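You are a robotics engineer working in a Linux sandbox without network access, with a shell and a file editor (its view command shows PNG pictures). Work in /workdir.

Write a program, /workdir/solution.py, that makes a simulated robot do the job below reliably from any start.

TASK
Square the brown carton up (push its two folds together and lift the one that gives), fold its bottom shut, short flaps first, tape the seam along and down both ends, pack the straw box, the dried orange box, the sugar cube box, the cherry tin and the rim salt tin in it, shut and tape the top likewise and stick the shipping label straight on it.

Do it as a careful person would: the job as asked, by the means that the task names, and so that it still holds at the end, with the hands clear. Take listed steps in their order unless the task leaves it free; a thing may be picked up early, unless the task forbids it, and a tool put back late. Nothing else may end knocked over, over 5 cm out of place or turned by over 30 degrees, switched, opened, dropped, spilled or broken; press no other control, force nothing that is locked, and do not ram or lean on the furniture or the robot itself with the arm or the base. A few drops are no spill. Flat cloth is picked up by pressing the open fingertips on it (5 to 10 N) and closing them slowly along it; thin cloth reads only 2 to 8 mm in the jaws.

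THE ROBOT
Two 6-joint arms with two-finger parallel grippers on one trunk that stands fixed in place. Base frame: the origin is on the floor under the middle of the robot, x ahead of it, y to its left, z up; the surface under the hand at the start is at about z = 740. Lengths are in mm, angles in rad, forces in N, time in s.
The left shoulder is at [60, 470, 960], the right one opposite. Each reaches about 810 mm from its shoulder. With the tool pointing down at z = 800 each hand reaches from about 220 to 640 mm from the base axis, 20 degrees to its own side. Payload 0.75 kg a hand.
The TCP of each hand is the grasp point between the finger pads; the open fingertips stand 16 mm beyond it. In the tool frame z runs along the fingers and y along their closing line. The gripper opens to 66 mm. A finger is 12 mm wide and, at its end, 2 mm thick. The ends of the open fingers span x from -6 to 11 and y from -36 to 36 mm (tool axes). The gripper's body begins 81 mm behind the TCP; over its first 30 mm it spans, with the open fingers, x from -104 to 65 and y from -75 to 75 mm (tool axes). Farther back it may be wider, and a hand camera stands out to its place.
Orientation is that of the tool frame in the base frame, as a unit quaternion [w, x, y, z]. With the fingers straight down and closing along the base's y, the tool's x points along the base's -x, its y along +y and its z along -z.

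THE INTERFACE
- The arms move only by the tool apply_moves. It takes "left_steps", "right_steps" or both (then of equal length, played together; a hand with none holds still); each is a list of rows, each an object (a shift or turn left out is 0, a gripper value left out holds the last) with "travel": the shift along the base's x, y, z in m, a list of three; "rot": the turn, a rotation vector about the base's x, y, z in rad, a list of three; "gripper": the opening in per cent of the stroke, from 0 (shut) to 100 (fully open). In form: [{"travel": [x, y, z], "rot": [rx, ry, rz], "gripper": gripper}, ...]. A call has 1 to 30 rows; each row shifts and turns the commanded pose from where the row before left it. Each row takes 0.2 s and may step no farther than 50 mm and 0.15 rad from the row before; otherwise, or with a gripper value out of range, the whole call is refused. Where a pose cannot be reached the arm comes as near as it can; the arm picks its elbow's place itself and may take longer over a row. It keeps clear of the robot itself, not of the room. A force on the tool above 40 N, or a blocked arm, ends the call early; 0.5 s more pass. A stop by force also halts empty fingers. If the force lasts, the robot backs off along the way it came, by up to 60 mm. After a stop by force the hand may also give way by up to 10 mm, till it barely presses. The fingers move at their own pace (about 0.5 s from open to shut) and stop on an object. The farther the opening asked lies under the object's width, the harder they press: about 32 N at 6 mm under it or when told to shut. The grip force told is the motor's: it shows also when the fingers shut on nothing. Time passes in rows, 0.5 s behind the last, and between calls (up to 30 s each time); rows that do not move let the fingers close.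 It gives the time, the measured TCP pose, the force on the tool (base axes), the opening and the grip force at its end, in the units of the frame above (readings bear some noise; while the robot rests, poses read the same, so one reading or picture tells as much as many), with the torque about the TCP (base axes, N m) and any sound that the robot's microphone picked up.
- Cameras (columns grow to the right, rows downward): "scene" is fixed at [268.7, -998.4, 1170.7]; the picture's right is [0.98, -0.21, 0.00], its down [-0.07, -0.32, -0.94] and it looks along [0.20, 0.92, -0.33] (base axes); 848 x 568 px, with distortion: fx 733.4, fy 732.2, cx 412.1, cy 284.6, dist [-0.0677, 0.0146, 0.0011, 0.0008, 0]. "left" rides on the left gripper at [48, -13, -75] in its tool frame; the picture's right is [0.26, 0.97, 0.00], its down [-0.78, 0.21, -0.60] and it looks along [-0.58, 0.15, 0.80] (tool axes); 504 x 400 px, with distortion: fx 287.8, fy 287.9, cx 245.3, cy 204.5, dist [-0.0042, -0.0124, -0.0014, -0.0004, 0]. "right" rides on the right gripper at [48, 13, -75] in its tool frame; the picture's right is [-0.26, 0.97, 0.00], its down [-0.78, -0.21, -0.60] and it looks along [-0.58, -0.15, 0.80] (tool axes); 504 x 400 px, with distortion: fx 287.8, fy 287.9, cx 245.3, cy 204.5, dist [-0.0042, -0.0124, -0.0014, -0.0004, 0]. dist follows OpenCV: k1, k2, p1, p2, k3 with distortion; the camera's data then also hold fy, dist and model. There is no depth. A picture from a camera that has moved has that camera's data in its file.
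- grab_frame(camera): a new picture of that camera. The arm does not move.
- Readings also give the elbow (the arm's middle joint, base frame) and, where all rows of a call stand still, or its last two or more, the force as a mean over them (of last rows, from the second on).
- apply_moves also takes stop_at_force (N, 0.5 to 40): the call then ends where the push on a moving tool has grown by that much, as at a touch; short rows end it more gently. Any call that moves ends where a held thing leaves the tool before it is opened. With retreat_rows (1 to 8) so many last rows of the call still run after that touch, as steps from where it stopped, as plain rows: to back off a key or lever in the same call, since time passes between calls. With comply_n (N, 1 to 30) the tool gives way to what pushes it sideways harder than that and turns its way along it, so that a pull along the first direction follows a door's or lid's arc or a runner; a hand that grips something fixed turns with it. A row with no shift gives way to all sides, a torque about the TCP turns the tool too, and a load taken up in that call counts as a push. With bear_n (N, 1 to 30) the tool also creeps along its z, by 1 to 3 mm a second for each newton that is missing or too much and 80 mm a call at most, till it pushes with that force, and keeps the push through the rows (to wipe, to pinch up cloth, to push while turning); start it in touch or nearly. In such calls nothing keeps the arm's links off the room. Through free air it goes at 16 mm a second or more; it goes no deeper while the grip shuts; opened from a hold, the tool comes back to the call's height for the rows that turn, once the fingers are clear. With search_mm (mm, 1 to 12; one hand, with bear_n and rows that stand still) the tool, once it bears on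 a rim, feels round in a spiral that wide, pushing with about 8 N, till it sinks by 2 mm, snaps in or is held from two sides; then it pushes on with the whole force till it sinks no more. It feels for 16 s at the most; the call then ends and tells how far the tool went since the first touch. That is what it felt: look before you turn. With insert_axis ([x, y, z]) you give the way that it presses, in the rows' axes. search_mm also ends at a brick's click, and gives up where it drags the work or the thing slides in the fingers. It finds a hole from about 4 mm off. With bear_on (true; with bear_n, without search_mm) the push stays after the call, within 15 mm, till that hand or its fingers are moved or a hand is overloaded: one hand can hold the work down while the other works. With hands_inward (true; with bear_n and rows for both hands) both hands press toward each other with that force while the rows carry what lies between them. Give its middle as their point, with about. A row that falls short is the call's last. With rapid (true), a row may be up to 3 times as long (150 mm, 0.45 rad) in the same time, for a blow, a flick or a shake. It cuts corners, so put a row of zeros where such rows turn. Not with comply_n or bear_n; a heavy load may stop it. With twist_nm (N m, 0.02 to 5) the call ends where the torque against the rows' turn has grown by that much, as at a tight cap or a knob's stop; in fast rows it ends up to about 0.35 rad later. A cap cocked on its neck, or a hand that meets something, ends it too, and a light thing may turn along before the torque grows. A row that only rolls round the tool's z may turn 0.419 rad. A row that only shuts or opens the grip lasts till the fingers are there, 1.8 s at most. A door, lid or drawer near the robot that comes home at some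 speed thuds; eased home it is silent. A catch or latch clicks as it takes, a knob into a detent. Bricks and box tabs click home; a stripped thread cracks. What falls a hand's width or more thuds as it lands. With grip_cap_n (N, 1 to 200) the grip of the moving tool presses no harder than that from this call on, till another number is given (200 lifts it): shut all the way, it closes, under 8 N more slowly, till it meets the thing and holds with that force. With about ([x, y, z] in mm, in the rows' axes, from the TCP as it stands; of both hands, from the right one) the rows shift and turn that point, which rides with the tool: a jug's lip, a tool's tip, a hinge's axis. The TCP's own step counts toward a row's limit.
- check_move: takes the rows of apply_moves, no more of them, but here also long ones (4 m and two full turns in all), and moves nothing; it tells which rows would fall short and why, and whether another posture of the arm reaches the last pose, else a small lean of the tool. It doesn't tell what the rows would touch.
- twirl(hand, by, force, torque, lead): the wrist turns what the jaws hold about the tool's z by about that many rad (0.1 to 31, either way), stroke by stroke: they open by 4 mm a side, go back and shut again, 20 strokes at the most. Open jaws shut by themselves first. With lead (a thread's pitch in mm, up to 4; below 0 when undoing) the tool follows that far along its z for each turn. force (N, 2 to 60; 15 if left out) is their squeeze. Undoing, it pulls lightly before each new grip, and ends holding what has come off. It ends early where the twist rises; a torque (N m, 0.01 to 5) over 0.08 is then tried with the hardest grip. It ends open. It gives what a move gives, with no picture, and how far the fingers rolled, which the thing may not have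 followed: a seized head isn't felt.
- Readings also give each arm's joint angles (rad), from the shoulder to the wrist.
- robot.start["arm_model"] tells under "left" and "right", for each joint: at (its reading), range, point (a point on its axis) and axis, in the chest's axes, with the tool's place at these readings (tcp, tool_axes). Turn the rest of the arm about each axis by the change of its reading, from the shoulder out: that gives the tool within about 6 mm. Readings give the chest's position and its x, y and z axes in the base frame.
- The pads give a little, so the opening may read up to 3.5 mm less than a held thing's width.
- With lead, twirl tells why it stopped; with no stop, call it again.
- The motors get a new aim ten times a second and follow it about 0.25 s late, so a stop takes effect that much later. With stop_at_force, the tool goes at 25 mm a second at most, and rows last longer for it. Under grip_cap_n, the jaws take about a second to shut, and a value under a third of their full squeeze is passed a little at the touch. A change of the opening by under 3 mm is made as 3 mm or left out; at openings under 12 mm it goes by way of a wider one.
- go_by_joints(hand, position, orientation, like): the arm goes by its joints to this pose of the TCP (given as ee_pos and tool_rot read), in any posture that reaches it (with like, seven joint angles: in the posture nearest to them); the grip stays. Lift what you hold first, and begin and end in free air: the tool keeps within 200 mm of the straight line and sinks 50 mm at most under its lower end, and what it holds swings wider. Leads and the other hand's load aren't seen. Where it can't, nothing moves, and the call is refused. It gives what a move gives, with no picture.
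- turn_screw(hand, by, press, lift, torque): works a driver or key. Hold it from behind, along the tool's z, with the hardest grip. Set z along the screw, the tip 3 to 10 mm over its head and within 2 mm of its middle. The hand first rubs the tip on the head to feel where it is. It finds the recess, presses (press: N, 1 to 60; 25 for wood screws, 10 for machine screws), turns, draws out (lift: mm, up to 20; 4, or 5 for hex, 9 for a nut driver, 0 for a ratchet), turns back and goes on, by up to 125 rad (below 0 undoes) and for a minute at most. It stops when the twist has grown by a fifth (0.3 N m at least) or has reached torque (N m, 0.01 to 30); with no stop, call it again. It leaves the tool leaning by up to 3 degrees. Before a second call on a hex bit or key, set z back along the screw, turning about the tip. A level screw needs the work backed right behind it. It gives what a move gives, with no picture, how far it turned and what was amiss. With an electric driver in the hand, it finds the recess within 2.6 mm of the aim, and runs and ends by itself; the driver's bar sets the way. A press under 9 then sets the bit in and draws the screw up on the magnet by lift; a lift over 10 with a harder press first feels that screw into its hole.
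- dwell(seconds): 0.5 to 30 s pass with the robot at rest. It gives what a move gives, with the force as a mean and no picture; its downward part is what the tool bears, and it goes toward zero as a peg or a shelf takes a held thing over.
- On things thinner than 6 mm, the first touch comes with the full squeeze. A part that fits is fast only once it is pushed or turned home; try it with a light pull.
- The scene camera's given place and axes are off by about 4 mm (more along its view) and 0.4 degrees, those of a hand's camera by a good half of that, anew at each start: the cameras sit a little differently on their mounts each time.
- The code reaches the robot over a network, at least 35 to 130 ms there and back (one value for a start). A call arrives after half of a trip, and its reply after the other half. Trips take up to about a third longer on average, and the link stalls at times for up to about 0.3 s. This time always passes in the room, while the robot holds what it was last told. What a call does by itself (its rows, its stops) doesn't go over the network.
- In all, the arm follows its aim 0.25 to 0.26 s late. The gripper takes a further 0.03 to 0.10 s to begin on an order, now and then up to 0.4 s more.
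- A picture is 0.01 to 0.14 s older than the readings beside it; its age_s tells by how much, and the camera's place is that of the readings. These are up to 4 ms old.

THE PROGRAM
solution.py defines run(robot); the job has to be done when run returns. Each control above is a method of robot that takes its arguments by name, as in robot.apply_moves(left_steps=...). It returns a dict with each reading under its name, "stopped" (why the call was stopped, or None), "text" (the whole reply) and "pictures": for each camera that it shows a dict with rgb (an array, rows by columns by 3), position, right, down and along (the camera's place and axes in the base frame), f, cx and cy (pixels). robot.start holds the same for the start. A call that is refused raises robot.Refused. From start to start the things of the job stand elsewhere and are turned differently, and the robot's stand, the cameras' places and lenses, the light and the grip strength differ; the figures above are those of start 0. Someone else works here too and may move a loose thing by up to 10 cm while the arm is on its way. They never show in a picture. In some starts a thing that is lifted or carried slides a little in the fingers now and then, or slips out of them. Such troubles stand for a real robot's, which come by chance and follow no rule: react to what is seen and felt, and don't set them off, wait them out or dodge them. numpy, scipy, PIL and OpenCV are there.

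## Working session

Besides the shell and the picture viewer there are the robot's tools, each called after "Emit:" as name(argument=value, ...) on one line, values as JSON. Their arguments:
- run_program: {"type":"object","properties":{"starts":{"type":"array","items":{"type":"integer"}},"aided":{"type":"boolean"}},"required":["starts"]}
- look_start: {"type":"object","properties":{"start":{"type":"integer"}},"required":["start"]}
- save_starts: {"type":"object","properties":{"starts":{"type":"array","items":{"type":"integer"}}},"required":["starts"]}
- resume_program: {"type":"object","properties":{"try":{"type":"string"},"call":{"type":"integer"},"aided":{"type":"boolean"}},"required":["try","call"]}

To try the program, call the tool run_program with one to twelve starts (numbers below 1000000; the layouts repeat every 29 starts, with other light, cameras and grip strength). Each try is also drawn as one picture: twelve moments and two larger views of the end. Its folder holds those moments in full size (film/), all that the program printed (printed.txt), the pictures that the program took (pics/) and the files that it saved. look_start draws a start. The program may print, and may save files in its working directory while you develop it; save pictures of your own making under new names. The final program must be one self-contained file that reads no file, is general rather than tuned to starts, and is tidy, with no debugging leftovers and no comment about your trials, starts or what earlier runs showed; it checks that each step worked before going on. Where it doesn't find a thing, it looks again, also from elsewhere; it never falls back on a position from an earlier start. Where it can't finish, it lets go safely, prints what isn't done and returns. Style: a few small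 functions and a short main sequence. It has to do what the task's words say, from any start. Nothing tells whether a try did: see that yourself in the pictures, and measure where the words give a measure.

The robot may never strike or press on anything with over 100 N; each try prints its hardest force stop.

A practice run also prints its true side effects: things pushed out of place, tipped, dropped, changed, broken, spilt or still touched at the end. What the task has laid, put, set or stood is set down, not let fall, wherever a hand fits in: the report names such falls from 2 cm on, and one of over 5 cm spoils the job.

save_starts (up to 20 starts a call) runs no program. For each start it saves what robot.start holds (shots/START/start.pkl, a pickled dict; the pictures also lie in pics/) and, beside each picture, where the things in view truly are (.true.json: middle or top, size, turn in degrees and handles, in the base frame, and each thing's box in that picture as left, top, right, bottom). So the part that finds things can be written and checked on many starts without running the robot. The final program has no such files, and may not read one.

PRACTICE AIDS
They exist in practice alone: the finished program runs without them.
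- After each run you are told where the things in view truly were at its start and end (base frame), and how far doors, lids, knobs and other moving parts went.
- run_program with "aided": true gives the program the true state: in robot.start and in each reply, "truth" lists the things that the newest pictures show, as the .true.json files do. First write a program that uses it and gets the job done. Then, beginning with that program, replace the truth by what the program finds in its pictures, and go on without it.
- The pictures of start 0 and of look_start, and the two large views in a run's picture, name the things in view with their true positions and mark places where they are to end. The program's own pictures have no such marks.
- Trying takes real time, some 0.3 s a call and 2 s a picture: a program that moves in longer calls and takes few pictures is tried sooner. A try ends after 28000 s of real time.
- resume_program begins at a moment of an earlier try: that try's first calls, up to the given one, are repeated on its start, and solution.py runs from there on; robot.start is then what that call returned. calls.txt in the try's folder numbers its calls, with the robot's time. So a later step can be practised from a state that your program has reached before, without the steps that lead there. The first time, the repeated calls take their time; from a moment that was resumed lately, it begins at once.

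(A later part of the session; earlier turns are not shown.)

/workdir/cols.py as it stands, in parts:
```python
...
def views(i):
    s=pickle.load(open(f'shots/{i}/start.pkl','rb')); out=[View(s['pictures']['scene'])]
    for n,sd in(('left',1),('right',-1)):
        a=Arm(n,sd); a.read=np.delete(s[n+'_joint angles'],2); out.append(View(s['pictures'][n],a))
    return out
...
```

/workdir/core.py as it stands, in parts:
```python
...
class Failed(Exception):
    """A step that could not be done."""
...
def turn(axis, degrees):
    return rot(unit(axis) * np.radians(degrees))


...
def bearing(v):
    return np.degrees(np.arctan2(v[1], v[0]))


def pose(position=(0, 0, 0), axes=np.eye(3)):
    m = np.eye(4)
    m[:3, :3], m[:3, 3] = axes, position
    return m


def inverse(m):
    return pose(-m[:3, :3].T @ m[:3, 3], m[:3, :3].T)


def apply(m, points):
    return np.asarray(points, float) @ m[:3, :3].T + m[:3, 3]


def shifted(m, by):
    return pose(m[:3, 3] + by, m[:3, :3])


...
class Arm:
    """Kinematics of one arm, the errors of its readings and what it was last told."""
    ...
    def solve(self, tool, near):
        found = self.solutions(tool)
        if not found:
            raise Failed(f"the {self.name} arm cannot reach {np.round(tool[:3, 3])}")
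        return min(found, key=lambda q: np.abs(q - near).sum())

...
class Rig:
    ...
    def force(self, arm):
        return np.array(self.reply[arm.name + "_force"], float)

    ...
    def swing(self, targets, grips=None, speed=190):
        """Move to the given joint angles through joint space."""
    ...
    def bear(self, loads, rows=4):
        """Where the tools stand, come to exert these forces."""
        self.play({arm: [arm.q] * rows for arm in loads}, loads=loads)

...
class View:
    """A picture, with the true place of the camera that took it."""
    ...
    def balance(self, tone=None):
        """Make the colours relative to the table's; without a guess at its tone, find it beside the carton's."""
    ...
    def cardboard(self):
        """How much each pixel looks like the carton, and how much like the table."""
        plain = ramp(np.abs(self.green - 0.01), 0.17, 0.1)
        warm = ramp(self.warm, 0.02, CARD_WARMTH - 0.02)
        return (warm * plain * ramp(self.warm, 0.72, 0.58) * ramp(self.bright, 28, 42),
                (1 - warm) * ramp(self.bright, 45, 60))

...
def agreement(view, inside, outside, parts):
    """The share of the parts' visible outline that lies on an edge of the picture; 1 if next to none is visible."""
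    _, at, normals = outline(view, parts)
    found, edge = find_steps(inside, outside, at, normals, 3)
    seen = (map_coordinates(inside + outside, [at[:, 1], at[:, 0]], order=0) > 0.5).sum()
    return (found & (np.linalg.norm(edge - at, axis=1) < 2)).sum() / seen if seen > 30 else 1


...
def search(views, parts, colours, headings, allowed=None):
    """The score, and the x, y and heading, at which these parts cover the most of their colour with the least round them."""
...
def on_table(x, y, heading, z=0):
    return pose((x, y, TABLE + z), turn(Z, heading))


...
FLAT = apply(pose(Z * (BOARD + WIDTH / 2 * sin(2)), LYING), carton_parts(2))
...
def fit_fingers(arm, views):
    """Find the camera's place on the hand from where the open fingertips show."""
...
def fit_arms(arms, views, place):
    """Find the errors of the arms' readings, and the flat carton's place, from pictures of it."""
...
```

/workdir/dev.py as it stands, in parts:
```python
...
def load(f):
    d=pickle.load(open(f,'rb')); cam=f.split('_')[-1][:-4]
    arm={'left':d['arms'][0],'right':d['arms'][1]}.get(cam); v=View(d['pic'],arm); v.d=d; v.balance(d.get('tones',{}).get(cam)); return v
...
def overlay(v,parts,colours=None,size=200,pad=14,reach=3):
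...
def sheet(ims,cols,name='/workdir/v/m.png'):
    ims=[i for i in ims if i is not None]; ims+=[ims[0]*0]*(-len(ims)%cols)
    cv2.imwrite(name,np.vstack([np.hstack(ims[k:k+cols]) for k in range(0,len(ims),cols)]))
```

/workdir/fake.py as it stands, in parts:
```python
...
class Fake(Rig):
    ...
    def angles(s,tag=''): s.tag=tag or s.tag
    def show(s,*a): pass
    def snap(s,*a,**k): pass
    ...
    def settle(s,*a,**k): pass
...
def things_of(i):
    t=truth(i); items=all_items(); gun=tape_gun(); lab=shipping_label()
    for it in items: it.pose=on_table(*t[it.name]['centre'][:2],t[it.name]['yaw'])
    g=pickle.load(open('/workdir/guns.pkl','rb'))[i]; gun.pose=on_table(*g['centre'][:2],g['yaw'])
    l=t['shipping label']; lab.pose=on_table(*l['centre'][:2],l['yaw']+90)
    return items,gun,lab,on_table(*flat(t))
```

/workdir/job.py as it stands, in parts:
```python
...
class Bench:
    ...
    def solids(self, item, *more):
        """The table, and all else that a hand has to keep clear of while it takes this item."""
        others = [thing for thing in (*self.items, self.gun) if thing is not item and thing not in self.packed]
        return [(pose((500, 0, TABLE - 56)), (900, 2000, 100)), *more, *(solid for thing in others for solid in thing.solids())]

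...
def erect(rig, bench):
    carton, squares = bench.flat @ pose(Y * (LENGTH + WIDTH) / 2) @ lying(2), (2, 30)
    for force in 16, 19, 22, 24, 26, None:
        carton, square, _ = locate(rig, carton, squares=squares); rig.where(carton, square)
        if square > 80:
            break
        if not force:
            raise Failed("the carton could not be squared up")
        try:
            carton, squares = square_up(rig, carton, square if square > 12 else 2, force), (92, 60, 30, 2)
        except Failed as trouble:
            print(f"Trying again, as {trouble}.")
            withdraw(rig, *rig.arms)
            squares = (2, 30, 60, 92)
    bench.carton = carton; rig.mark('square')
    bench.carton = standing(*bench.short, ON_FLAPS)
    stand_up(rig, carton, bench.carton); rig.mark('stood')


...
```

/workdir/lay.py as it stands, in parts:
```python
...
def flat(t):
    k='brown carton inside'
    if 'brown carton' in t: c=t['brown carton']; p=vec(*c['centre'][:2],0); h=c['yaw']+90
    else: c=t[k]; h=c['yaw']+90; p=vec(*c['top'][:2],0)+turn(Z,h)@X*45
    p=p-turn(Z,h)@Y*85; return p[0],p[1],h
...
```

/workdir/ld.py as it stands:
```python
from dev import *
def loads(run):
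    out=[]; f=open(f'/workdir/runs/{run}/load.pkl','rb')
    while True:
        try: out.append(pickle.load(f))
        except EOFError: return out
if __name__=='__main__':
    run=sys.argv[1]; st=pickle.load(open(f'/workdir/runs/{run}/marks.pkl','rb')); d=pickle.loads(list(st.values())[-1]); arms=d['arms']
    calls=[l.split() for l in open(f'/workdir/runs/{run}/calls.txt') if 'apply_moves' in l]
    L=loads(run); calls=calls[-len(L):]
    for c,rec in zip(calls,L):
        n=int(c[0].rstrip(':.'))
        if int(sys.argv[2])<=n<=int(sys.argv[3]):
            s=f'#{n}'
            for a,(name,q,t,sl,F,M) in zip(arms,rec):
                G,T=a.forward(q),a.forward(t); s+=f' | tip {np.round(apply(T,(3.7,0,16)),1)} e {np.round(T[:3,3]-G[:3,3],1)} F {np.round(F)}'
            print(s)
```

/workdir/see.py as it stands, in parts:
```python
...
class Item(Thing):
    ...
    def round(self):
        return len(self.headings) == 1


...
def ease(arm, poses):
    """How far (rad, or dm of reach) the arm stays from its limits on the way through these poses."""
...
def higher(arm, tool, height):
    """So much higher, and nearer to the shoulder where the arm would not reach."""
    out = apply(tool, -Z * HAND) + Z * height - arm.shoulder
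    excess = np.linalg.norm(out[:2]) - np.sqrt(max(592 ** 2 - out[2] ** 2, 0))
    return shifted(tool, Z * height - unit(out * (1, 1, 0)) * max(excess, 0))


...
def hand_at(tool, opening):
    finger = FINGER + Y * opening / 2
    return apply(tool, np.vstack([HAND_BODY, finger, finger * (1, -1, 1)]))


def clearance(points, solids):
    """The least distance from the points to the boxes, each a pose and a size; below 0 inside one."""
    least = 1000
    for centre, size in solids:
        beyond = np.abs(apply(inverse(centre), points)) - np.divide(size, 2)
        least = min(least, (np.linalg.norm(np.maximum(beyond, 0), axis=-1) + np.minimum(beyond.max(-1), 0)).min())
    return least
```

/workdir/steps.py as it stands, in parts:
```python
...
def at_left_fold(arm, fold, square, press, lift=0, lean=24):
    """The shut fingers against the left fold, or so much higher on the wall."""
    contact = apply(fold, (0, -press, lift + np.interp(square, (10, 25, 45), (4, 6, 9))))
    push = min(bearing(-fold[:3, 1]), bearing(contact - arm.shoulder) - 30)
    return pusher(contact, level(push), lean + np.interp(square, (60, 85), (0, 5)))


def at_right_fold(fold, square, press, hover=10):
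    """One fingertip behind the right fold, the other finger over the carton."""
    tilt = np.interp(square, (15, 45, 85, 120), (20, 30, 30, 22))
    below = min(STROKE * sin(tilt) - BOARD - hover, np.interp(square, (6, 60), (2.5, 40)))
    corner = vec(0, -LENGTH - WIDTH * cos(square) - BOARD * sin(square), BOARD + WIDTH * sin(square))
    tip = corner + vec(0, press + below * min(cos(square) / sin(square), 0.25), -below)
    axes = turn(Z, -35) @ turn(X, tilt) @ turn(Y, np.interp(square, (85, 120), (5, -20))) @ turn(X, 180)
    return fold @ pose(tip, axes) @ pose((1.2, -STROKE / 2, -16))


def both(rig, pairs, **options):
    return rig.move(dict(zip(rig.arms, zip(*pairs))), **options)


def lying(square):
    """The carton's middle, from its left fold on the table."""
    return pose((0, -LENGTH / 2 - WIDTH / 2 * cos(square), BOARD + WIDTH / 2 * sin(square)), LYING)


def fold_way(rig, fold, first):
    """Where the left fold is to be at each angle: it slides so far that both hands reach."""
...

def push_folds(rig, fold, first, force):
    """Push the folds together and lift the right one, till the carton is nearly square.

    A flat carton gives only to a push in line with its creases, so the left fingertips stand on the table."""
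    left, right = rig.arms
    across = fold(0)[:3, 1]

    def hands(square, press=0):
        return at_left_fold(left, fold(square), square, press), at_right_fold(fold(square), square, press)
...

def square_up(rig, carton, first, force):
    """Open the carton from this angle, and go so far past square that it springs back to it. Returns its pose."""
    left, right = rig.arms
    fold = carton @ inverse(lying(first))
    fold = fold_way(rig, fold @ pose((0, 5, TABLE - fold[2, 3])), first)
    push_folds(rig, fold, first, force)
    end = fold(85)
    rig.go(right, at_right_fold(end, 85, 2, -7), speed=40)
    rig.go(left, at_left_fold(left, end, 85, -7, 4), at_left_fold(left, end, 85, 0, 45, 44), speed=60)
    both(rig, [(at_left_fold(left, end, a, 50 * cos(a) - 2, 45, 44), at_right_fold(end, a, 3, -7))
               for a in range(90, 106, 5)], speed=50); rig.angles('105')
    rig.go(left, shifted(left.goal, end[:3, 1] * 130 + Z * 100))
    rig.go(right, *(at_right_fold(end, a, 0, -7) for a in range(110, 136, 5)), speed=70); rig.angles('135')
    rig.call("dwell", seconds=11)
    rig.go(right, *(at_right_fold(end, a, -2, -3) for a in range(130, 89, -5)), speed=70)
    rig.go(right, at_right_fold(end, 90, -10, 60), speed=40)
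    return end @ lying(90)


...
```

```bash
cd /workdir && cut -c1-220 runs/089_start11/printed.txt | head -22; python3 ld.py 089_start11 76 84 | cut -c1-200;  python3 ld.py 089_start11 112 118 | cut -c1-200; python3 ld.py 089_start11 128 133; grep -n "stopped" -r runs/087_start11/printed.txt | cut -c1-150; cat l3.py
```

```text
#75 located [393.6 -59.5 745.9] 27.7 sq 1.6 [] m 0.86 | #75  front [357.0, 11.0, 742.0] -63.0 0 in [317.0, -9.0, 828.0] -63.0 lw=2.0
#82 down =
#82  l p[294 141 758] e[-1.  -0.1  3.1] er[-0.3 -0.2 -0.4] F[-9 18 31] w0.0 q[0.8 0.5 2.1 1.  0.3 1.5]
#82  r p[ 500 -221  781] e[2.5 0.8 7.9] er[ 0.5 -0.8  0.5] F[10  8 23] w64.0 q[ 0.4  0.7  1.5  0.5  0.9 -3. ]
  #83 >> ['stopped in row 2 (left hand): the force on the tool passed its limit at 53 N (the readings are from after the stop); the commanded pose is now the measured one']
Trying again, as a move was cut short: stopped in row 2 (left hand): the force on the tool passed its limit at 53 N (the readings are from after the stop); the commanded pose is now the measured one.
#93 located [393.7 -59.6 746.3] 27.7 sq 1.8 [] m 0.84 | #93  =
#97 down =
#97  l p[294 140 758] e[-0.4 -1.1  3.3] er[-0.4 -0.1 -0.6] F[-6 18 34] w0.0 q[0.8 0.5 2.1 1.  0.3 1.5]
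#97  r p[ 498 -223  772] e[-0.1 -1.  -0.9] er[-0.2  0.3 -0.3] F[-6 -2  4] w66.1 q[ 0.4  0.7  1.5  0.5  0.9 -2.9]
  #99 >> ['stopped in row 5 (left hand): the force on the tool passed its limit at 43 N (the readings are from after the stop); the commanded pose is now the measured one']
Trying again, as a move was cut short: stopped in row 5 (left hand): the force on the tool passed its limit at 43 N (the readings are from after the stop); the commanded pose is now the measured one.
#109 located [395.4 -52.2 746.1] 25.8 sq 1.7 [] m 0.85 | #109  front [361.0, 20.0, 742.0] -65.0 0 in [321.0, 1.0, 828.0] -65.0 lw=2.0
#116 down =
#116  l p[302 150 759] e[-0.2 -1.5  3.6] er[-0.5 -0.1 -0.6] F[-10  15  30] w0.0 q[0.8 0.5 2.2 1.  0.3 1.5]
#116  r p[ 494 -217  773] e[ 0.2  0.7 -0.4] er[-0.2  0.1 -0.2] F[-10  -4   2] w66.1 q[ 0.4  0.7  1.5  0.5  0.9 -2.9]
  #117 >> ['stopped in row 2 (left hand): the force on the tool passed its limit at 40 N (the readings are from after the stop); the commanded pose is now the measured one']
Trying again, as a move was cut short: stopped in row 2 (left hand): the force on the tool passed its limit at 40 N (the readings are from after the stop); the commanded pose is now the measured one.
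#127 located [399.3 -46.3 746.1] 23.9 sq 1.7 [] m 0.82 | #127  front [368.0, 27.0, 742.0] -67.0 0 in [327.0, 9.0, 828.0] -67.0 lw=2.0
  #132 >> ['stopped in row 4 (left hand): the force on the tool passed its limit at 41 N (the readings are from after the stop); the commanded pose is now the measured one']
Trying again, as a move was cut short: stopped in row 4 (left hand): the force on the tool passed its limit at 41 N (the readings are from after the stop); the commanded pose is now the measured one.
#142 located [399.4 -46.6 746.1] 23.9 sq 1.7 [] m 0.89 | #142  =
#76 | tip [290.1 140.3 886. ] e [-1.   0.6  0. ] F [ 7. -6. -1.] | tip [ 486.3 -187.9  895.4] e [ 0.5  0.1 -0.5] F [-10.  -4.  -1.]
#77 | tip [289.2 139.2 767.1] e [-1.8 -0.5  1.1] F [ 2. -1.  3.] | tip [ 485.9 -186.8  776. ] e [0.1 1.2 0.1] F [3. 1. 4.]
#78 | tip [295.2 131.4 752.3] e [-0.5  0.5  0.3] F [-4.  6.  6.] | tip [ 504.4 -211.9  766.8] e [3.4 4.3 6.7] F [-6. -1.  8.]
#79 | tip [295.5 130.9 752. ] e [-0.2  0.  -0. ] F [-4.  5.  4.] | tip [ 504.9 -212.2  766.7] e [3.8 4.  6.6] F [ 6.  6. 13.]
#80 | tip [295.5 130.9 752. ] e [-0.2  0.  -0. ] F [-4.  5.  5.] | tip [ 504.2 -213.6  765.6] e [3.2 2.6 5.6] F [ 5.  7. 17.]
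#81 | tip [296.1 130.2 752.5] e [ 0.4 -0.6  0.4] F [-4.  4.  4.] | tip [ 503.7 -214.4  766.2] e [2.7 1.8 6.2] F [ 7.  8. 20.]
#82 | tip [294.7 130.7 745.2] e [-1.  -0.1  3.1] F [-9. 18. 31.] | tip [ 503.4 -215.4  765.9] e [2.5 0.8 7.9] F [10.  8. 23.]
#83 | tip [297.  130.9 746.2] e [1.2 0.1 4.1] F [2. 2. 2.] | tip [ 495.3 -216.7  753.1] e [  0.3 -10.9  -4.8] F [-2. -0. -4.]
#84 | tip [296.6 130.  746.6] e [-0.3 -0.9  0.4] F [-2.  1. -0.] | tip [ 496.3 -215.9  754.7] e [1.  0.7 1.6] F [-2. -1. -3.]
#112 | tip [303.1 141.2 751.3] e [-0.4 -0.1 -0.6] F [-4.  6.  5.] | tip [ 494.4 -215.5  756.9] e [-2.8 -2.9 -2.9] F [-5. -2.  4.]
#113 | tip [303.7 140.5 751.8] e [ 0.2 -0.7 -0.2] F [-4.  6.  5.] | tip [ 496.9 -210.3  760.1] e [-0.5  2.1  0.1] F [ 1. -0. -3.]
#114 | tip [303.9 140.6 751.8] e [ 0.4 -0.7 -0.2] F [-4.  5.  4.] | tip [ 499.3 -213.   761.6] e [ 1.9 -0.5  1.6] F [-2.  1. -5.]
#115 | tip [304.3 140.2 751.4] e [ 0.7 -1.1 -0.6] F [-3.  5.  4.] | tip [ 498.6 -211.7  761.6] e [1.1 0.8 1.6] F [-2. -1.  3.]
#116 | tip [303.1 139.6 745.7] e [-0.2 -1.5  3.6] F [-10.  15.  30.] | tip [ 497.5 -211.8  757.5] e [ 0.2  0.7 -0.4] F [-10.  -4.   2.]
#117 | tip [304.  139.8 745.7] e [ 0.5 -1.4  3.6] F [ 2.  0. -0.] | tip [ 494.2 -206.2  756.8] e [ 2.2 -4.4 -1.1] F [-3. -2.  0.]
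#118 | tip [304.  140.2 745.5] e [-0.   0.4 -0.2] F [ 1.  0. -0.] | tip [ 495.3 -208.1  756.8] e [ 1.  -1.9 -0. ] F [-4. -3.  1.]
#128 | tip [309.9 158.1 886.6] e [ 0.5 -1.1  0.6] F [ 7. -5. -2.] | tip [ 482.4 -181.1  893.9] e [-0.5 -0.4 -2. ] F [-10.  -6.   0.]
#129 | tip [308.2 158.2 767.3] e [-1.1 -1.   1.3] F [ 2. -2.  3.] | tip [ 481.3 -180.6  773.9] e [-1.5  0.1 -2. ] F [3. 0. 4.]
#130 | tip [314.  150.3 752.6] e [0.5 0.3 0.5] F [-5.  5.  5.] | tip [ 494.1 -212.   756.3] e [-1.7 -2.1 -3.6] F [-0. -0.  2.]
#131 | tip [314.  149.1 753. ] e [ 0.6 -0.8  1. ] F [-4.  5.  5.] | tip [ 496.  -209.8  758.9] e [ 0.1  0.1 -1. ] F [-2. -1. -5.]
#132 | tip [313.8 149.5 746. ] e [ 0.4 -0.5  4. ] F [ 2.  0. -0.] | tip [ 495.8 -208.9  760.4] e [-0.1  1.1  2.5] F [-6. -2. -1.]
#133 | tip [314.6 150.4 745.8] e [ 0.7  0.9 -0.2] F [1. 1. 0.] | tip [ 496.5 -208.5  760.9] e [0.7 0.3 0.5] F [-5. -2.  0.]
13:  #80 >> ['stopped in row 6 (left hand): the force on the tool passed its limit at 40 N (the readings are from after the stop); the commanded pose 
14:Trying again, as a move was cut short: stopped in row 6 (left hand): the force on the tool passed its limit at 40 N (the readings are from after th
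22:  #102 >> ['stopped in row 4 (left hand): the force on the tool passed its limit at 40 N (the readings are from after the stop); the commanded pose
23:Trying again, as a move was cut short: stopped in row 4 (left hand): the force on the tool passed its limit at 40 N (the readings are from after th
26:  #120 >> ['stopped in row 6 (left hand): the force on the tool passed its limit at 40 N (the readings are from after the stop); the commanded pose
27:Trying again, as a move was cut short: stopped in row 6 (left hand): the force on the tool passed its limit at 40 N (the readings are from after th
31:  #137 >> ['stopped in row 2 (left hand): the force on the tool passed its limit at 40 N (the readings are from after the stop); the commanded pose
32:Trying again, as a move was cut short: stopped in row 2 (left hand): the force on the tool passed its limit at 40 N (the readings are from after th
35:  #153 >> ['stopped in row 6 (left hand): the force on the tool passed its limit at 40 N (the readings are from after the stop); the commanded pose
36:Trying again, as a move was cut short: stopped in row 6 (left hand): the force on the tool passed its limit at 40 N (the readings are from after th
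from fake import *
from job import *
for i in range(29):
    g=Fake(i); items,gun,lab,flat=things_of(i)
    fold=flat@pose(Y*205); out=f'{i} h{bearing(flat[:3,0]):.0f}'
    for arm,T,d in ((g.left,at_left_fold(g.left,fold,2,0),-flat[:3,1]),(g.right,at_right_fold(fold,2,0),flat[:3,1])):
        q=arm.solve(T,parked(arm)); tool,pts,ax=arm.chain(q); tip=apply(tool,(3.7,0,16) if arm.side>0 else (0,33,16))
        J=np.cross(ax,tip-pts); dq=np.radians(SOFTNESS*(J@(d*22))/1000); dx=J.T@dq
        out+=f' | {arm.name[0]} side,along,z {np.round([dx@flat[:3,0],dx@d,dx[2]])}'
    P=hand_at(at_right_fold(fold,2,-7),66)
    out+=' gun '+str([round(clearance(P+flat[:3,0]*o,gun.solids())) for o in(-40,-20,0,20,40)])
    print(out)
```

```bash
cd /workdir && cat > l4.py <<'E'
from fake import *
from job import *
def rf(fold,square,press,sw,pitch,hover=10):
    tilt = np.interp(square, (15, 45, 85, 120), (20, 30, 30, 22))
    below = min(STROKE * sin(tilt) - BOARD - hover, np.interp(square, (6, 60), (2.5, 40)))
    corner = vec(0, -LENGTH - WIDTH * cos(square) - BOARD * sin(square), BOARD + WIDTH * sin(square))
    tip = corner + vec(0, press + below * min(cos(square) / sin(square), 0.25), -below)
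    axes = turn(Z, sw) @ turn(X, tilt) @ turn(Y, pitch) @ turn(X, 180)
    return fold @ pose(tip, axes) @ pose((1.2, -STROKE / 2, -16))
for i in range(29):
    g=Fake(i); items,gun,lab,flat=things_of(i)
    fold=flat@pose(Y*210); fw=fold_way(g,fold,2); out=f'{i} h{bearing(flat[:3,0]):.0f} x{flat[0,3]:.0f} slide {np.linalg.norm((fw(85)-fold)[:3,3]):.0f}'
    for sw,p in((-35,5),(-45,5),(-45,10),(-55,10)):
        w=[higher(g.right,rf(fw(2),2,20,sw,p),138)]+[rf(fw(a),a,pr,sw,p) for a,pr in((2,20),(2,-22),(20,0),(35,0),(45,0))]
        out+=f' | {ease(g.right,w):.2f} {clearance(hand_at(rf(fold,2,-12,sw,p),66),gun.solids()):.0f}'
    out+=f" L {ease(g.left,[at_left_fold(g.left,fw(a),a,0) for a in(2,45,85)]):.2f}"
    print(out)
E
python3 l4.py
```

```text
0 h0 x475 slide 110 | 0.49 19 | 0.43 23 | 0.52 16 | 0.43 21 L 0.34
1 h5 x458 slide 170 | 0.44 16 | 0.46 16 | 0.44 12 | 0.46 12 L 0.45
2 h0 x475 slide 160 | 0.51 10 | 0.45 13 | 0.51 8 | 0.43 14 L 0.34
3 h0 x425 slide 170 | 0.40 20 | 0.34 26 | 0.41 21 | 0.33 25 L 0.43
4 h2 x466 slide 70 | 0.31 3 | 0.44 2 | 0.40 1 | 0.45 1 L 0.36
5 h15 x378 slide 170 | 0.49 30 | 0.50 31 | 0.48 23 | 0.49 25 L 0.21
6 h13 x421 slide 40 | 0.05 7 | 0.20 5 | 0.17 4 | 0.30 3 L 0.35
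7 h0 x375 slide 170 | 0.30 13 | 0.23 18 | 0.31 13 | 0.23 20 L 0.40
8 h0 x425 slide 170 | 0.40 30 | 0.34 31 | 0.41 24 | 0.33 28 L 0.43
9 h0 x525 slide 170 | 0.16 26 | 0.20 30 | 0.18 23 | 0.22 25 L 0.35
10 h0 x425 slide 170 | 0.40 30 | 0.34 32 | 0.41 24 | 0.33 29 L 0.43
11 h27 x396 slide 110 | 0.09 -17 | 0.23 -17 | 0.21 -20 | 0.35 -20 L 0.21
12 h-15 x461 slide 40 | 0.27 30 | 0.20 32 | 0.28 27 | 0.20 32 L 0.10
13 h16 x443 slide 170 | 0.35 40 | 0.46 39 | 0.43 34 | 0.45 27 L 0.25
14 h0 x475 slide 110 | 0.49 31 | 0.43 30 | 0.52 23 | 0.43 23 L 0.34
15 h0 x475 slide 110 | 0.49 15 | 0.43 21 | 0.52 15 | 0.43 22 L 0.34
16 h-3 x391 slide 140 | 0.28 25 | 0.21 26 | 0.30 22 | 0.21 22 L 0.48
17 h-18 x422 slide 170 | 0.19 19 | 0.18 23 | 0.16 19 | 0.12 24 L 0.38
18 h0 x475 slide 110 | 0.49 18 | 0.43 24 | 0.52 18 | 0.43 23 L 0.34
19 h0 x375 slide 70 | 0.17 18 | 0.23 22 | 0.23 16 | 0.24 23 L 0.41
20 h0 x475 slide 110 | 0.49 13 | 0.43 15 | 0.52 9 | 0.43 14 L 0.34
21 h0 x404 slide 140 | 0.35 -6 | 0.28 -7 | 0.37 -7 | 0.29 -8 L 0.45
22 h-1 x383 slide 150 | 0.30 38 | 0.23 33 | 0.31 30 | 0.23 21 L 0.43
23 h10 x434 slide 140 | 0.36 29 | 0.50 30 | 0.46 23 | 0.50 24 L 0.34
24 h3 x397 slide 170 | 0.40 -10 | 0.34 -6 | 0.41 -8 | 0.33 -5 L 0.40
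25 h15 x435 slide 170 | 0.39 33 | 0.41 36 | 0.38 27 | 0.41 32 L 0.28
26 h-14 x384 slide 90 | 0.12 38 | 0.05 40 | 0.13 33 | 0.05 36 L 0.41
27 h0 x425 slide 170 | 0.40 14 | 0.34 19 | 0.41 15 | 0.33 21 L 0.43
28 h7 x385 slide 160 | 0.43 -3 | 0.35 2 | 0.44 -1 | 0.36 -2 L 0.30
```

```bash
cd /workdir && python3 - <<'E'
s=open('steps.py').read()
s=s.replace('''    axes = turn(Z, -35) @ turn(X, tilt) @ turn(Y, np.interp(square, (85, 120), (5, -20))) @ turn(X, 180)
''','''    swivel, pitch = np.interp(square, (45, 85), (-45, -35)), np.interp(square, (45, 85, 120), (10, 5, -20))
    axes = turn(Z, swivel) @ turn(X, tilt) @ turn(Y, pitch) @ turn(X, 180)
''')
a=s.index('def push_folds'); b=s.index('def square_up')
s=s[:a]+'''def feel_down(rig, arm, tool, force=7):
    """Come down in small steps till the tool presses on something. Returns how far above the given pose its goal then is."""
    rig.go(arm, shifted(tool, Z * 6), speed=30)
    free = rig.force(arm)[2]
    for height in np.arange(4, -12, -1.7):
        rig.go(arm, shifted(tool, Z * height))
        if rig.force(arm)[2] > free + force:
            break
    return height


def reach_folds(rig, fold, first):
    """Bring the hands beside the folds. The right one comes from over the carton, so that it cannot land on the gun."""
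    left, right = rig.arms
    way = [(at_left_fold(left, fold, first, -gap, lift), shifted(at_right_fold(fold, first, press if first < 20 else -12), Z * up))
           for gap, lift, press, up in ((10, 26, 20, 18), (4, 16, -20, 12), (0, 12, -12, 2))]
    rig.swing({arm: arm.solve(higher(arm, tool, 120), arm.q) for arm, tool in zip(rig.arms, way[0])}, {left: 0, right: STROKE})
    both(rig, way[:1])
    both(rig, way[1:], speed=40)
    rig.settle(left, right, within=1.5)


def push_folds(rig, fold, first, force):
    """Push the folds together and lift the right one, till the carton is nearly square.

    A flat carton gives only to a push in line with its creases, so the left fingertips stand on the table."""
    left, right = rig.arms
    across = fold(0)[:3, 1]

    def hands(square, press=0):
        return (at_left_fold(left, fold(square), square, press, table + np.interp(square, (10, 25), (0, 3))),
                at_right_fold(fold(square), square, press))

    def squeeze(force):
        return {left: -across * 0.9 * force, right: across * force}

    def apart():
        return across @ (left.tool - left.goal - right.tool + right.goal)[:3, 3]

    reach_folds(rig, fold(0), first); rig.show()
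    table = feel_down(rig, left, at_left_fold(left, fold(0), first, 0)) if first < 20 else -3
    both(rig, [hands(first)], speed=40); rig.angles(f'down {table}'); rig.show()
    if first < 20:
        rig.bear(squeeze(force), 5); rig.angles('pressed'); rig.show(); print('apart', round(apart(), 1))
        both(rig, [hands(square) for square in (6, 10)], speed=25); rig.angles('10'); print('apart', round(apart(), 1))
        both(rig, [hands(square) for square in (15, 20, 25)], speed=50, loads=squeeze(0.7 * force)); rig.angles('25'); print('apart', round(apart(), 1))
        both(rig, [hands(square) for square in (30, 35)], speed=70, loads=squeeze(10)); rig.angles('35'); rig.show(); print('apart', round(apart(), 1))
        if not -16 < apart() < 8:
            both(rig, [hands(square) for square in (25, 10, 4)], speed=70, loads=squeeze(0))
            raise Failed("the carton's folds did not give")
        both(rig, [hands(40, 2), hands(45, 3)], speed=70, loads=squeeze(0)); rig.angles('45')
    both(rig, [hands(square, 3) for square in np.linspace(max(first, 50), 85, 8)], speed=70); rig.angles('85')


'''+s[b:]
open('steps.py','w').write(s)
E
sed -i 's/def show(s,\*a): pass/def show(s,*a): pass\n    def force(s,a): return np.array([0,0,100.*(apply(a.goal,(-1.2,0,16))[2]<740)])/' fake.py
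```

```text
(no output)
```

Emit:
resume_program(try="087_start11", call=72, aided=true)

```text
start 11: the program ran to its end; ended at 323 s after 95 calls; force stops 0; side effects: none; picture: runs/090_start11/film.png
truly, at the start (base frame, mm): straw box middle [314.0, 294.0, 753.0], turned 51.0 degrees; brown carton inside top [317.0, -9.0, 828.0], turned -63.0 degrees; dried orange box middle [441.0, 288.0, 757.0], turned -171.0 degrees; sugar cube box middle [576.0, 175.0, 755.0], turned 166.0 degrees; cherry tin middle [422.0, 422.0, 760.0], turned -68.0 degrees; rim salt tin middle [553.0, 364.0, 754.0], turned -127.0 degrees; shipping label middle [564.0, -554.0, 815.0], turned -58.0 degrees; brown carton back bottom flap middle [350.0, -183.0, 752.0], turned to 0.0 degrees (shut 90.0, open 0.0); brown carton back wall middle [433.0, -140.0, 752.0], turned to 178.0 degrees (shut 90.0, open 0.0); brown carton front bottom flap middle [273.0, -31.0, 742.0], turned to 0.0 degrees (shut 90.0, open 0.0); brown carton left bottom flap middle [261.0, 2.0, 749.0], turned to 0.0 degrees (shut 90.0, open 0.0); brown carton left wall middle [341.0, 43.0, 749.0], turned to 2.0 degrees (shut 90.0, open 0.0); brown carton right bottom flap middle [369.0, -212.0, 745.0], turned to -0.0 degrees (shut 90.0, open 0.0); brown carton back top flap middle [517.0, -98.0, 752.0], turned to 0.0 degrees (shut 90.0, open 0.0); brown carton front top flap middle [441.0, 54.0, 742.0], turned to 0.0 degrees (shut 90.0, open 0.0); brown carton left top flap middle [421.0, 83.0, 749.0], turned to 0.0 degrees (shut 90.0, open 0.0)
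truly, at the end (base frame, mm): brown carton middle [324.0, -38.0, 876.0], turned -86.0 degrees; straw box middle [314.0, 294.0, 753.0], turned 51.0 degrees; brown carton inside top [411.0, -32.0, 921.0], turned -86.0 degrees; dried orange box middle [441.0, 288.0, 757.0], turned -171.0 degrees; sugar cube box middle [482.0, 195.0, 755.0], turned 119.0 degrees; rim salt tin middle [553.0, 364.0, 754.0], turned -127.0 degrees; shipping label middle [564.0, -554.0, 815.0], turned -58.0 degrees; brown carton right bottom flap middle [420.0, -157.0, 966.0], turned to 0.0 degrees (shut 90.0, open 0.0); brown carton left bottom flap middle [403.0, 86.0, 966.0], turned to 0.0 degrees (shut 90.0, open 0.0); brown carton right wall middle [420.0, -157.0, 876.0], turned to 87.5 degrees (shut 90.0, open 0.0); brown carton left wall middle [403.0, 86.0, 876.0], turned to 87.5 degrees (shut 90.0, open 0.0); brown carton back bottom flap middle [498.0, -33.0, 970.0], turned to 0.0 degrees (shut 90.0, open 0.0); brown carton front bottom flap middle [324.0, -38.0, 970.0], turned to 0.0 degrees (shut 90.0, open 0.0); brown carton back wall middle [498.0, -33.0, 876.0], turned to 92.5 degrees (shut 90.0, open 0.0); brown carton right top flap middle [420.0, -157.0, 787.0], turned to 0.0 degrees (shut 90.0, open 0.0); brown carton left top flap middle [403.0, 86.0, 787.0], turned to 0.0 degrees (shut 90.0, open 0.0)
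truly, parts that move: brown carton back bottom flap turns from 90 (shut) to 0 (open) degrees: 0 at the start, 0 to 0 on the way, 0 at the end; brown carton back wall turns from 90 (shut) to 0 (open) degrees: 178 at the start, 45 to 178 on the way, 92.5 at the end; brown carton front bottom flap turns from 90 (shut) to 0 (open) degrees: 0 at the start, 0 to 0 on the way, 0 at the end; brown carton left bottom flap turns from 90 (shut) to 0 (open) degrees: 0 at the start, 0 to 0 on the way, 0 at the end; brown carton left wall turns from 90 (shut) to 0 (open) degrees: 2 at the start, 2 to 135 on the way, 87.5 at the end; brown carton right bottom flap turns from 90 (shut) to 0 (open) degrees: -0 at the start, -0 to -0 on the way, 0 at the end; brown carton back top flap turns from 90 (shut) to 0 (open) degrees: 0 at the start, 0 to 0 on the way, 0 at the end; brown carton front top flap turns from 90 (shut) to 0 (open) degrees: 0 at the start, 0 to 1 on the way, 1 at the end
 -45.8 746.2] 23.5 sq 1.8 [] m 0.89 | #126  front [367.0, 27.0, 742.0] -67.0 0 in [326.0, 10.0, 828.0] -67.0 lw=2.0
#132  l p[312 161 766] e[-0.2 -0.1 -1.1] er[ 0.  -0.1 -0.1] F[-4  5  5] w0.0 q[0.8 0.4 2.2 0.9 0.3 1.6]
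#132  r p[ 495 -219  775] e[-0.5 -1.3  0.3] er[-0.   0.1 -0.1] F[2 1 3] w66.1 q[ 0.4  0.7  1.5  0.5  0.9 -2.8]
#137 down 0.5999999999999996 front [366.0, 32.0, 742.0] -67.0 0 in [325.0, 14.0, 829.0] -67.0 lw=2.4
#137  l p[313 159 759] e[ 0.9 -2.1  3. ] er[-0.5 -0.5 -0.4] F[-6  8 12] w0.0 q[0.8 0.5 2.2 1.  0.3 1.5]
#137  r p[ 490 -211  770] e[-0.6 -5.2 -3.2] er[-0.3  0.4 -0.2] F[ 2 -2  2] w66.1 q[ 0.4  0.7  1.5  0.5  0.9 -2.7]
#138 pressed front [367.0, 31.0, 742.0] -67.0 0 in [326.0, 14.0, 829.0] -67.0 lw=2.1
#138  l p[315 158 759] e[ 2.4 -2.7  3.1] er[-0.2 -0.6 -0.6] F[-18  29   8] w0.0 q[0.8 0.5 2.2 1.  0.3 1.5]
#138  r p[ 489 -211  769] e[-1.4 -4.6 -4.1] er[-0.6 -0.2  1.1] F[  5 -23   5] w66.1 q[ 0.4  0.7  1.5  0.5  0.9 -2.8]
apart 0.2
#139 10 front [368.0, 30.0, 742.0] -67.0 0 in [327.0, 13.0, 829.0] -67.0 lw=10.5
apart 0.6
#140 25 front [370.0, 30.0, 743.0] -67.0 1 in [330.0, 12.0, 830.0] -67.0 lw=27.4
apart -0.1
#141 35 front [370.0, 31.0, 743.0] -67.0 1 in [330.0, 12.0, 830.0] -67.0 lw=36.0
#141  l p[316 158 761] e[ 3.3 -3.2 -1.5] er[-0.1 -0.3 -0.1] F[ 3  4 -8] w0.0 q[0.8 0.5 2.1 1.  0.3 1.6]
#141  r p[ 482 -185  861] e[ 5.4 -5.5  7.1] er[ 0.1 -1.3  0.5] F[14 -9  5] w66.1 q[ 0.4  0.5  1.6  0.6  0.9 -2.7]
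apart 2.9
#142 45 front [374.0, 19.0, 742.0] -66.0 0 in [333.0, 1.0, 829.0] -66.0 lw=41.5
#143 85 front [418.0, -89.0, 744.0] -66.0 1 in [378.0, -108.0, 831.0] -66.0 lw=87.9
#146 105 front [419.0, -88.0, 742.0] -67.0 1 in [379.0, -105.0, 830.0] -67.0 lw=106.5
#148 135 front [422.0, -87.0, 742.0] -69.0 0 in [381.0, -103.0, 829.0] -69.0 fT=1 lw=135.0
#154 located [417.9 -74.9 828.4] 21.7 sq 94.0 [] m 0.79 | #154  front [421.0, -86.0, 742.0] -70.0 0 in [379.0, -102.0, 828.0] -70.0 lw=93.5 rw=93.5
== mark square at call 154
#156 above =
#160 near =
#162 grip front [421.0, -84.0, 742.0] -70.0 0 in [379.0, -99.0, 829.0] -70.0 lw=90.6 rw=90.6
#163 lifted front [417.0, -81.0, 830.0] -69.0 1 in [376.0, -96.0, 917.0] -69.0 lw=88.6 rw=88.6
#164 turned front [322.0, -40.0, 920.0] -85.0 90 in [408.0, -33.0, 964.0] -85.0 lw=87.4 rw=87.4
#165 down front [323.0, -39.0, 878.0] -86.0 90 in [409.0, -33.0, 922.0] -86.0 lw=87.6 rw=87.5
#167 free front [324.0, -38.0, 876.0] -86.0 90 in [411.0, -32.0, 921.0] -86.0 lw=87.5 rw=87.5
== mark stood at call 167
```

```bash
cd /workdir && cut -c1-190 runs/090_start11/printed.txt | head -42 | sed 's/ in \[[^]]*\] [-0-9.]*//'
```

```text
#75 located [393.6 -59.4 746. ] 27.7 sq 1.7 [] m 0.86 | #75  front [357.0, 11.0, 742.0] -63.0 0 lw=2.0
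#81  l p[295 140 768] e[ 0.1 -0.6  0.5] er[-0.1 -0.3  0. ] F[-4  4  4] w0.0 q[0.8 0.5 2.1 0.9 0.3 1.6]
#81  r p[ 504 -221  779] e[0.9 1.8 4. ] er[ 0.1 -0.4  0.3] F[ 0  5 17] w64.4 q[ 0.4  0.7  1.5  0.5  0.9 -2.8]
#86 down 0.5999999999999996 front [358.0, 15.0, 742.0] -64.0 0 lw=2.0
#86  l p[295 139 758] e[ 0.2 -1.5  2.6] er[-0.3 -0.4 -0.2] F[-5  7 10] w0.0 q[0.8 0.5 2.1 1.  0.3 1.5]
#86  r p[ 499 -221  768] e[ 0.9 -8.2 -4.5] er[-0.7  0.9 -1. ] F[ 9  0 16] w65.5 q[ 0.4  0.8  1.5  0.5  0.9 -2.8]
#87 pressed front [358.0, 13.0, 742.0] -64.0 0 lw=2.0
#87  l p[298 136 759] e[ 3.2 -5.2  3.7] er[-0.7 -1.  -0.4] F[-12  18   5] w0.0 q[0.8 0.5 2.1 1.  0.3 1.5]
#87  r p[ 498 -221  769] e[ 0.7 -8.4 -4.2] er[-0.7  0.4 -0.5] F[ 13 -13  16] w66.1 q[ 0.4  0.8  1.5  0.5  0.9 -2.8]
apart 1.7
#88 10 front [358.0, 12.0, 746.0] -65.0 2 lw=2.0
apart 3.2
#89 25 front [356.0, 17.0, 758.0] -64.0 8 lw=2.0
apart 13.2
#90 35 front [356.0, 20.0, 767.0] -64.0 12 lw=2.0
#90  l p[295 140 759] e[ 0.3 -0.8 -3. ] er[ 0.1  0.1 -0.5] F[-1  9 -6] w0.0 q[0.8 0.5 2.1 0.9 0.3 1.6]
#90  r p[ 492 -207  855] e[ 10.6 -19.5   0.8] er[-1.6 -1.8  0.5] F[ 20 -15   3] w66.1 q[ 0.4  0.6  1.5  0.6  1.  -2.8]
apart 21.3
Trying again, as the carton's folds did not give.
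#101 located [396.9 -52.7 746.1] 25.7 sq 1.7 [] m 0.85 | #101  front [363.0, 19.0, 742.0] -65.0 0 lw=2.0
#106  l p[303 150 767] e[-0.7 -0.5 -0.1] er[ 0.1 -0.   0. ] F[-3  6  5] w0.0 q[0.8 0.4 2.2 0.9 0.3 1.6]
#106  r p[ 501 -220  774] e[ 0.1 -0.1 -0.7] er[-0.2 -0.1 -0. ] F[-2  0 -5] w66.1 q[ 0.4  0.7  1.5  0.5  0.9 -2.8]
#111 down 0.5999999999999996 front [361.0, 23.0, 742.0] -65.0 0 lw=2.0
#111  l p[304 148 759] e[-0.  -2.2  3.5] er[-0.3 -0.2 -0.1] F[-6  8 11] w0.0 q[0.8 0.5 2.2 1.  0.3 1.5]
#111  r p[ 501 -212  776] e[ 5.2 -2.7  3.5] er[-0.1 -0.9  0.1] F[ 9  0 -2] w66.1 q[ 0.4  0.7  1.5  0.5  0.9 -2.8]
#112 pressed front [361.0, 22.0, 742.0] -65.0 0 lw=2.0
#112  l p[306 147 759] e[ 2.3 -3.5  3.3] er[-0.6 -1.  -1.2] F[-15  26  11] w0.0 q[0.8 0.5 2.1 1.  0.3 1.5]
#112  r p[ 500 -212  775] e[ 4.2 -2.8  2.6] er[-0.3 -1.3  1.3] F[ 14 -18   0] w66.1 q[ 0.4  0.7  1.5  0.5  0.9 -2.8]
apart 0.1
#113 10 front [361.0, 21.0, 742.0] -65.0 0 lw=8.4
apart 2.6
#114 25 front [362.0, 22.0, 742.0] -65.0 0 lw=22.7
apart 5.9
#115 35 front [361.0, 23.0, 743.0] -65.0 1 lw=32.0
#115  l p[305 149 760] e[ 1.  -2.  -2.5] er[ 0.1 -0.1 -0.6] F[  0   6 -10] w0.0 q[0.8 0.5 2.1 0.9 0.3 1.6]
#115  r p[ 490 -193  862] e[ 8.8 -9.   8.5] er[-0.4 -2.   0.4] F[ 16 -11   5] w66.1 q[ 0.4  0.5  1.6  0.6  0.9 -2.8]
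apart 9.7
Trying again, as the carton's folds did not give.
#126 located [398.  -45.8 746.2] 23.5 sq 1.8 [] m 0.89 | #126  front [367.0, 27.0, 742.0] -67.0 0 lw=2.0
#132  l p[312 161 766] e[-0.2 -0.1 -1.1] er[ 0.  -0.1 -0.1] F[-4  5  5] w0.0 q[0.8 0.4 2.2 0.9 0.3 1.6]
#132  r p[ 495 -219  775] e[-0.5 -1.3  0.3] er[-0.   0.1 -0.1] F[2 1 3] w66.1 q[ 0.4  0.7  1.5  0.5  0.9 -2.8]
#137 down 0.5999999999999996 front [366.0, 32.0, 742.0] -67.0 0 lw=2.4
```

```bash
cd /workdir && cat > l4.py <<'E'
from fake import *
from job import *
for i in range(29):
    g=Fake(i); items,gun,lab,flat=things_of(i)
    out=f'{i} h{bearing(flat[:3,0]):.0f} x{flat[0,3]:.0f}'; worst=99
    for o in(-35,-25,-12,0,15,30):
        fold=flat@pose((o,210,0)); fw=fold_way(g,fold,2)
        c=clearance(hand_at(at_right_fold(fold,2,-12),66),gun.solids())
        eR=ease(g.right,[at_right_fold(fw(a),a,0) for a in(2,20,45,65,85,110,135)]); eL=ease(g.left,[at_left_fold(g.left,fw(a),a,0) for a in(2,45,85)]+[at_left_fold(g.left,fw(85),90,0,45,44)])
        out+=f' | {c:.0f} {min(eR,eL):.2f}'
        if o==0: worst=min(c,eR*100,eL*100)
    if worst<16: print(out)
E
python3 l4.py
```

```text
1 h5 x458 | 11 0.42 | 11 0.44 | 11 0.47 | 12 0.45 | 13 0.42 | 13 0.39
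2 h0 x475 | 29 0.40 | 25 0.38 | 18 0.37 | 8 0.34 | 4 0.30 | -2 0.26
4 h2 x466 | 21 0.40 | 14 0.42 | 5 0.39 | 1 0.36 | 1 0.33 | 1 0.29
6 h13 x421 | -6 0.14 | -3 0.16 | 1 0.19 | 4 0.20 | 8 0.23 | 6 0.25
7 h0 x375 | 30 0.25 | 25 0.27 | 23 0.29 | 13 0.31 | 6 0.35 | -5 0.38
9 h0 x525 | 36 0.06 | 31 -1.00 | 25 -1.00 | 23 -1.00 | 12 -1.00 | 7 -1.00
11 h27 x396 | -21 0.15 | -20 0.17 | -20 0.17 | -20 0.19 | -19 0.19 | -5 0.20
12 h-15 x461 | 34 0.22 | 34 0.21 | 33 0.16 | 27 0.10 | 25 0.02 | 23 -1.00
15 h0 x475 | 34 0.40 | 28 0.38 | 24 0.37 | 15 0.34 | 6 0.30 | -1 0.26
20 h0 x475 | 29 0.40 | 24 0.38 | 19 0.37 | 9 0.34 | 5 0.30 | -1 0.26
21 h0 x404 | -6 0.30 | -7 0.32 | -10 0.35 | -7 0.37 | -4 0.40 | -4 0.41
24 h3 x397 | 23 0.34 | 16 0.36 | 3 0.38 | -8 0.40 | -14 0.43 | -20 0.46
26 h-14 x384 | 46 0.07 | 40 0.09 | 35 0.11 | 33 0.13 | 27 0.16 | 17 0.19
27 h0 x425 | 34 0.35 | 28 0.37 | 24 0.39 | 15 0.42 | 1 0.40 | -2 0.38
28 h7 x385 | 21 0.24 | 12 0.26 | 4 0.28 | -1 0.30 | -9 0.33 | -6 0.36
```

```bash
cd /workdir && python3 - <<'E'
s=open('steps.py').read()
s=s.replace('''def reach_folds(rig, fold, first):
    """Bring the hands beside the folds. The right one comes from over the carton, so that it cannot land on the gun."""
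    left, right = rig.arms
    way = [(at_left_fold(left, fold, first, -gap, lift), shifted(at_right_fold(fold, first, press if first < 20 else -12), Z * up))
           for gap, lift, press, up in ((10, 26, 20, 18), (4, 16, -20, 12), (0, 12, -12, 2))]
''','''def reach_folds(rig, fold, first, room):
    """Bring the hands beside the folds. The right one comes from over the carton, and edges the gun aside if it lacks room."""
    left, right = rig.arms
    way = [(at_left_fold(left, fold, first, -gap, lift), shifted(at_right_fold(fold, first, press if first < 20 else -12), Z * up))
           for gap, lift, press, up in ((10, 26, 20, 18), (4, 16, min(room, 6) - 22, 12), (0, 12, -12, 2))]
''')
s=s.replace("    reach_folds(rig, fold(0), first); rig.show()\n","")
s=s.replace("if not -16 < apart() < 8:","if abs(apart()) > 15:")
a=s.index('def square_up'); b=s.index("    end = fold(85)")
s=s[:a]+'''def square_up(rig, carton, first, force, gun):
    """Open the carton from this angle, and go so far past square that it springs back to it. Returns its pose."""
    left, right = rig.arms

    def room(fold):
        return clearance(hand_at(at_right_fold(fold(0), first, -12), STROKE), gun.solids())

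    def merit(fold):
        return min(0.2, (room(fold) + 5) / 75, ease(right, [at_right_fold(fold(a), a, 0) for a in (first, 45, 85, 135)]),
                   ease(left, [at_left_fold(left, fold(a), a, 0) for a in (first, 45, 85)]))

    fold = carton @ inverse(lying(first))
    ways = {along: fold_way(rig, fold @ pose((along, 5, TABLE - fold[2, 3])), first) for along in (0, -15, 15, -30)}
    along, fold = max(ways.items(), key=lambda way: merit(way[1]))
    reach_folds(rig, fold(0), first, room(fold)); rig.show()
    push_folds(rig, fold, first, force)
'''+s[b:]
s=s.replace("    return end @ lying(90)\n","    return end @ pose(-X * along) @ lying(90)\n")
open('steps.py','w').write(s)
s=open('job.py').read()
s=s.replace("square if square > 12 else 2, force)","square if square > 12 else 2, force, bench.gun)")
open('job.py','w').write(s)
E
OMP_NUM_THREADS=1 OPENBLAS_NUM_THREADS=1 python3 t15.py 2>&1 | cut -c1-200; grep -n "survey\|Trying" runs/087_start12/printed.txt | head
```

```text
   r-platform/flip@above 5:0 24:0 
   l-jointstep/pick_up@dri-gripped 6:2 
   r-handle/reach_folds@after-locate-after-cleared 6:6 21:-10 
   r-handle/flip@above 7:4 
   l-leaflet/pick_up@rim-seen 10:0 
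   l-leaflet/pick_up@sug-gripped 11:-2 
   r-roll/reach_folds@after-locate-after-cleared 11:-19 
   r-roll/push_folds@after-locate-after-cleared 11:-15 
   r-leaflet/pick_up@sug-seen 19:-2 
   r-handle/push_folds@after-locate-after-cleared 21:-8 
   l-leaflet/pick_up@sug-seen 22:4 27:2 
   r-roll/flip@down 24:-13 
   l-range/pick_up@rim-seen 26:5 
1:survey agreement 0.29
2:Trying again, as the pictures of the flat carton do not agree.
3:survey agreement 0.9
32:Trying again, as the left arm cannot reach [502.  31. 759.].
```

```bash
cd /workdir && ls runs/087_start12/p_0[0-4]*.pkl | head -30 | xargs -n1 basename | tr '\n' ' ' && cat > s1.py <<'E'
from dev import *
import glob
fs=sorted(glob.glob('runs/087_start12/p_*.pkl'))[:19]
arms=Arm('left',1),Arm('right',-1); views=[]; tones={}
for f in fs:
    d=pickle.load(open(f,'rb')); cam=f.split('_')[-1][:-4]; a=arms[cam=='right']; a.read=d['arms'][cam=='right'].read
    v=View(d['pic'],a); tones.setdefault(cam,v.balance(tones.get(cam))); views.append(v)
score,place=search(views[:2],FLAT,View.cardboard,range(-45,46,3)); print(score,place,tones)
for a in arms: fit_fingers(a,[v for v in views if v.arm is a]); print(a.mount)
place,ag=fit_arms(arms,views,place); print(place,ag,[np.degrees(a.offset) for a in arms])
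P=apply(on_table(*place),FLAT); print([round(agreement(v,*v.cardboard(),P),2) for v in views])
sheet([overlay(v,P,View.cardboard,size=250) for v in views],5)
E
python3 s1.py
```

```text
p_004_left.pkl p_007_right.pkl p_010_left.pkl p_012_left.pkl p_014_left.pkl p_016_left.pkl p_018_left.pkl p_021_left.pkl p_023_left.pkl p_025_left.pkl p_028_right.pkl p_030_right.pkl p_032_right.pkl p_035_right.pkl p_037_right.pkl p_039_right.pkl p_041_right.pkl p_043_right.pkl p_046_left.pkl 0.79601926 [ 480. -132.  -12.] {'left': array([0.28, 0.01]), 'right': array([ 0.26, -0.  ])}
[ 1.09 -0.98 -3.27  0.    0.    0.  ]
[1.08 1.41 0.75 0.   0.   0.  ]
[ 463.8  -132.21  -14.49] 0.29906542056074764 [array([-2.17, -0.51,  0.15,  4.67,  1.97,  1.11]), array([-0.56, -0.01,  0.02,  1.35, -0.36,  3.49])]
[np.float64(0.98), np.float64(0.98), np.float64(0.3), np.float64(0.91), np.float64(0.93), np.float64(0.85), np.float64(0.98), np.float64(0.93), np.float64(0.94), np.float64(0.96), np.float64(0.96), np.float64(0.96), np.float64(0.99), np.float64(0.97), np.float64(0.98), np.float64(0.99), np.float64(0.99), np.float64(0.97), np.float64(0.99)]
```

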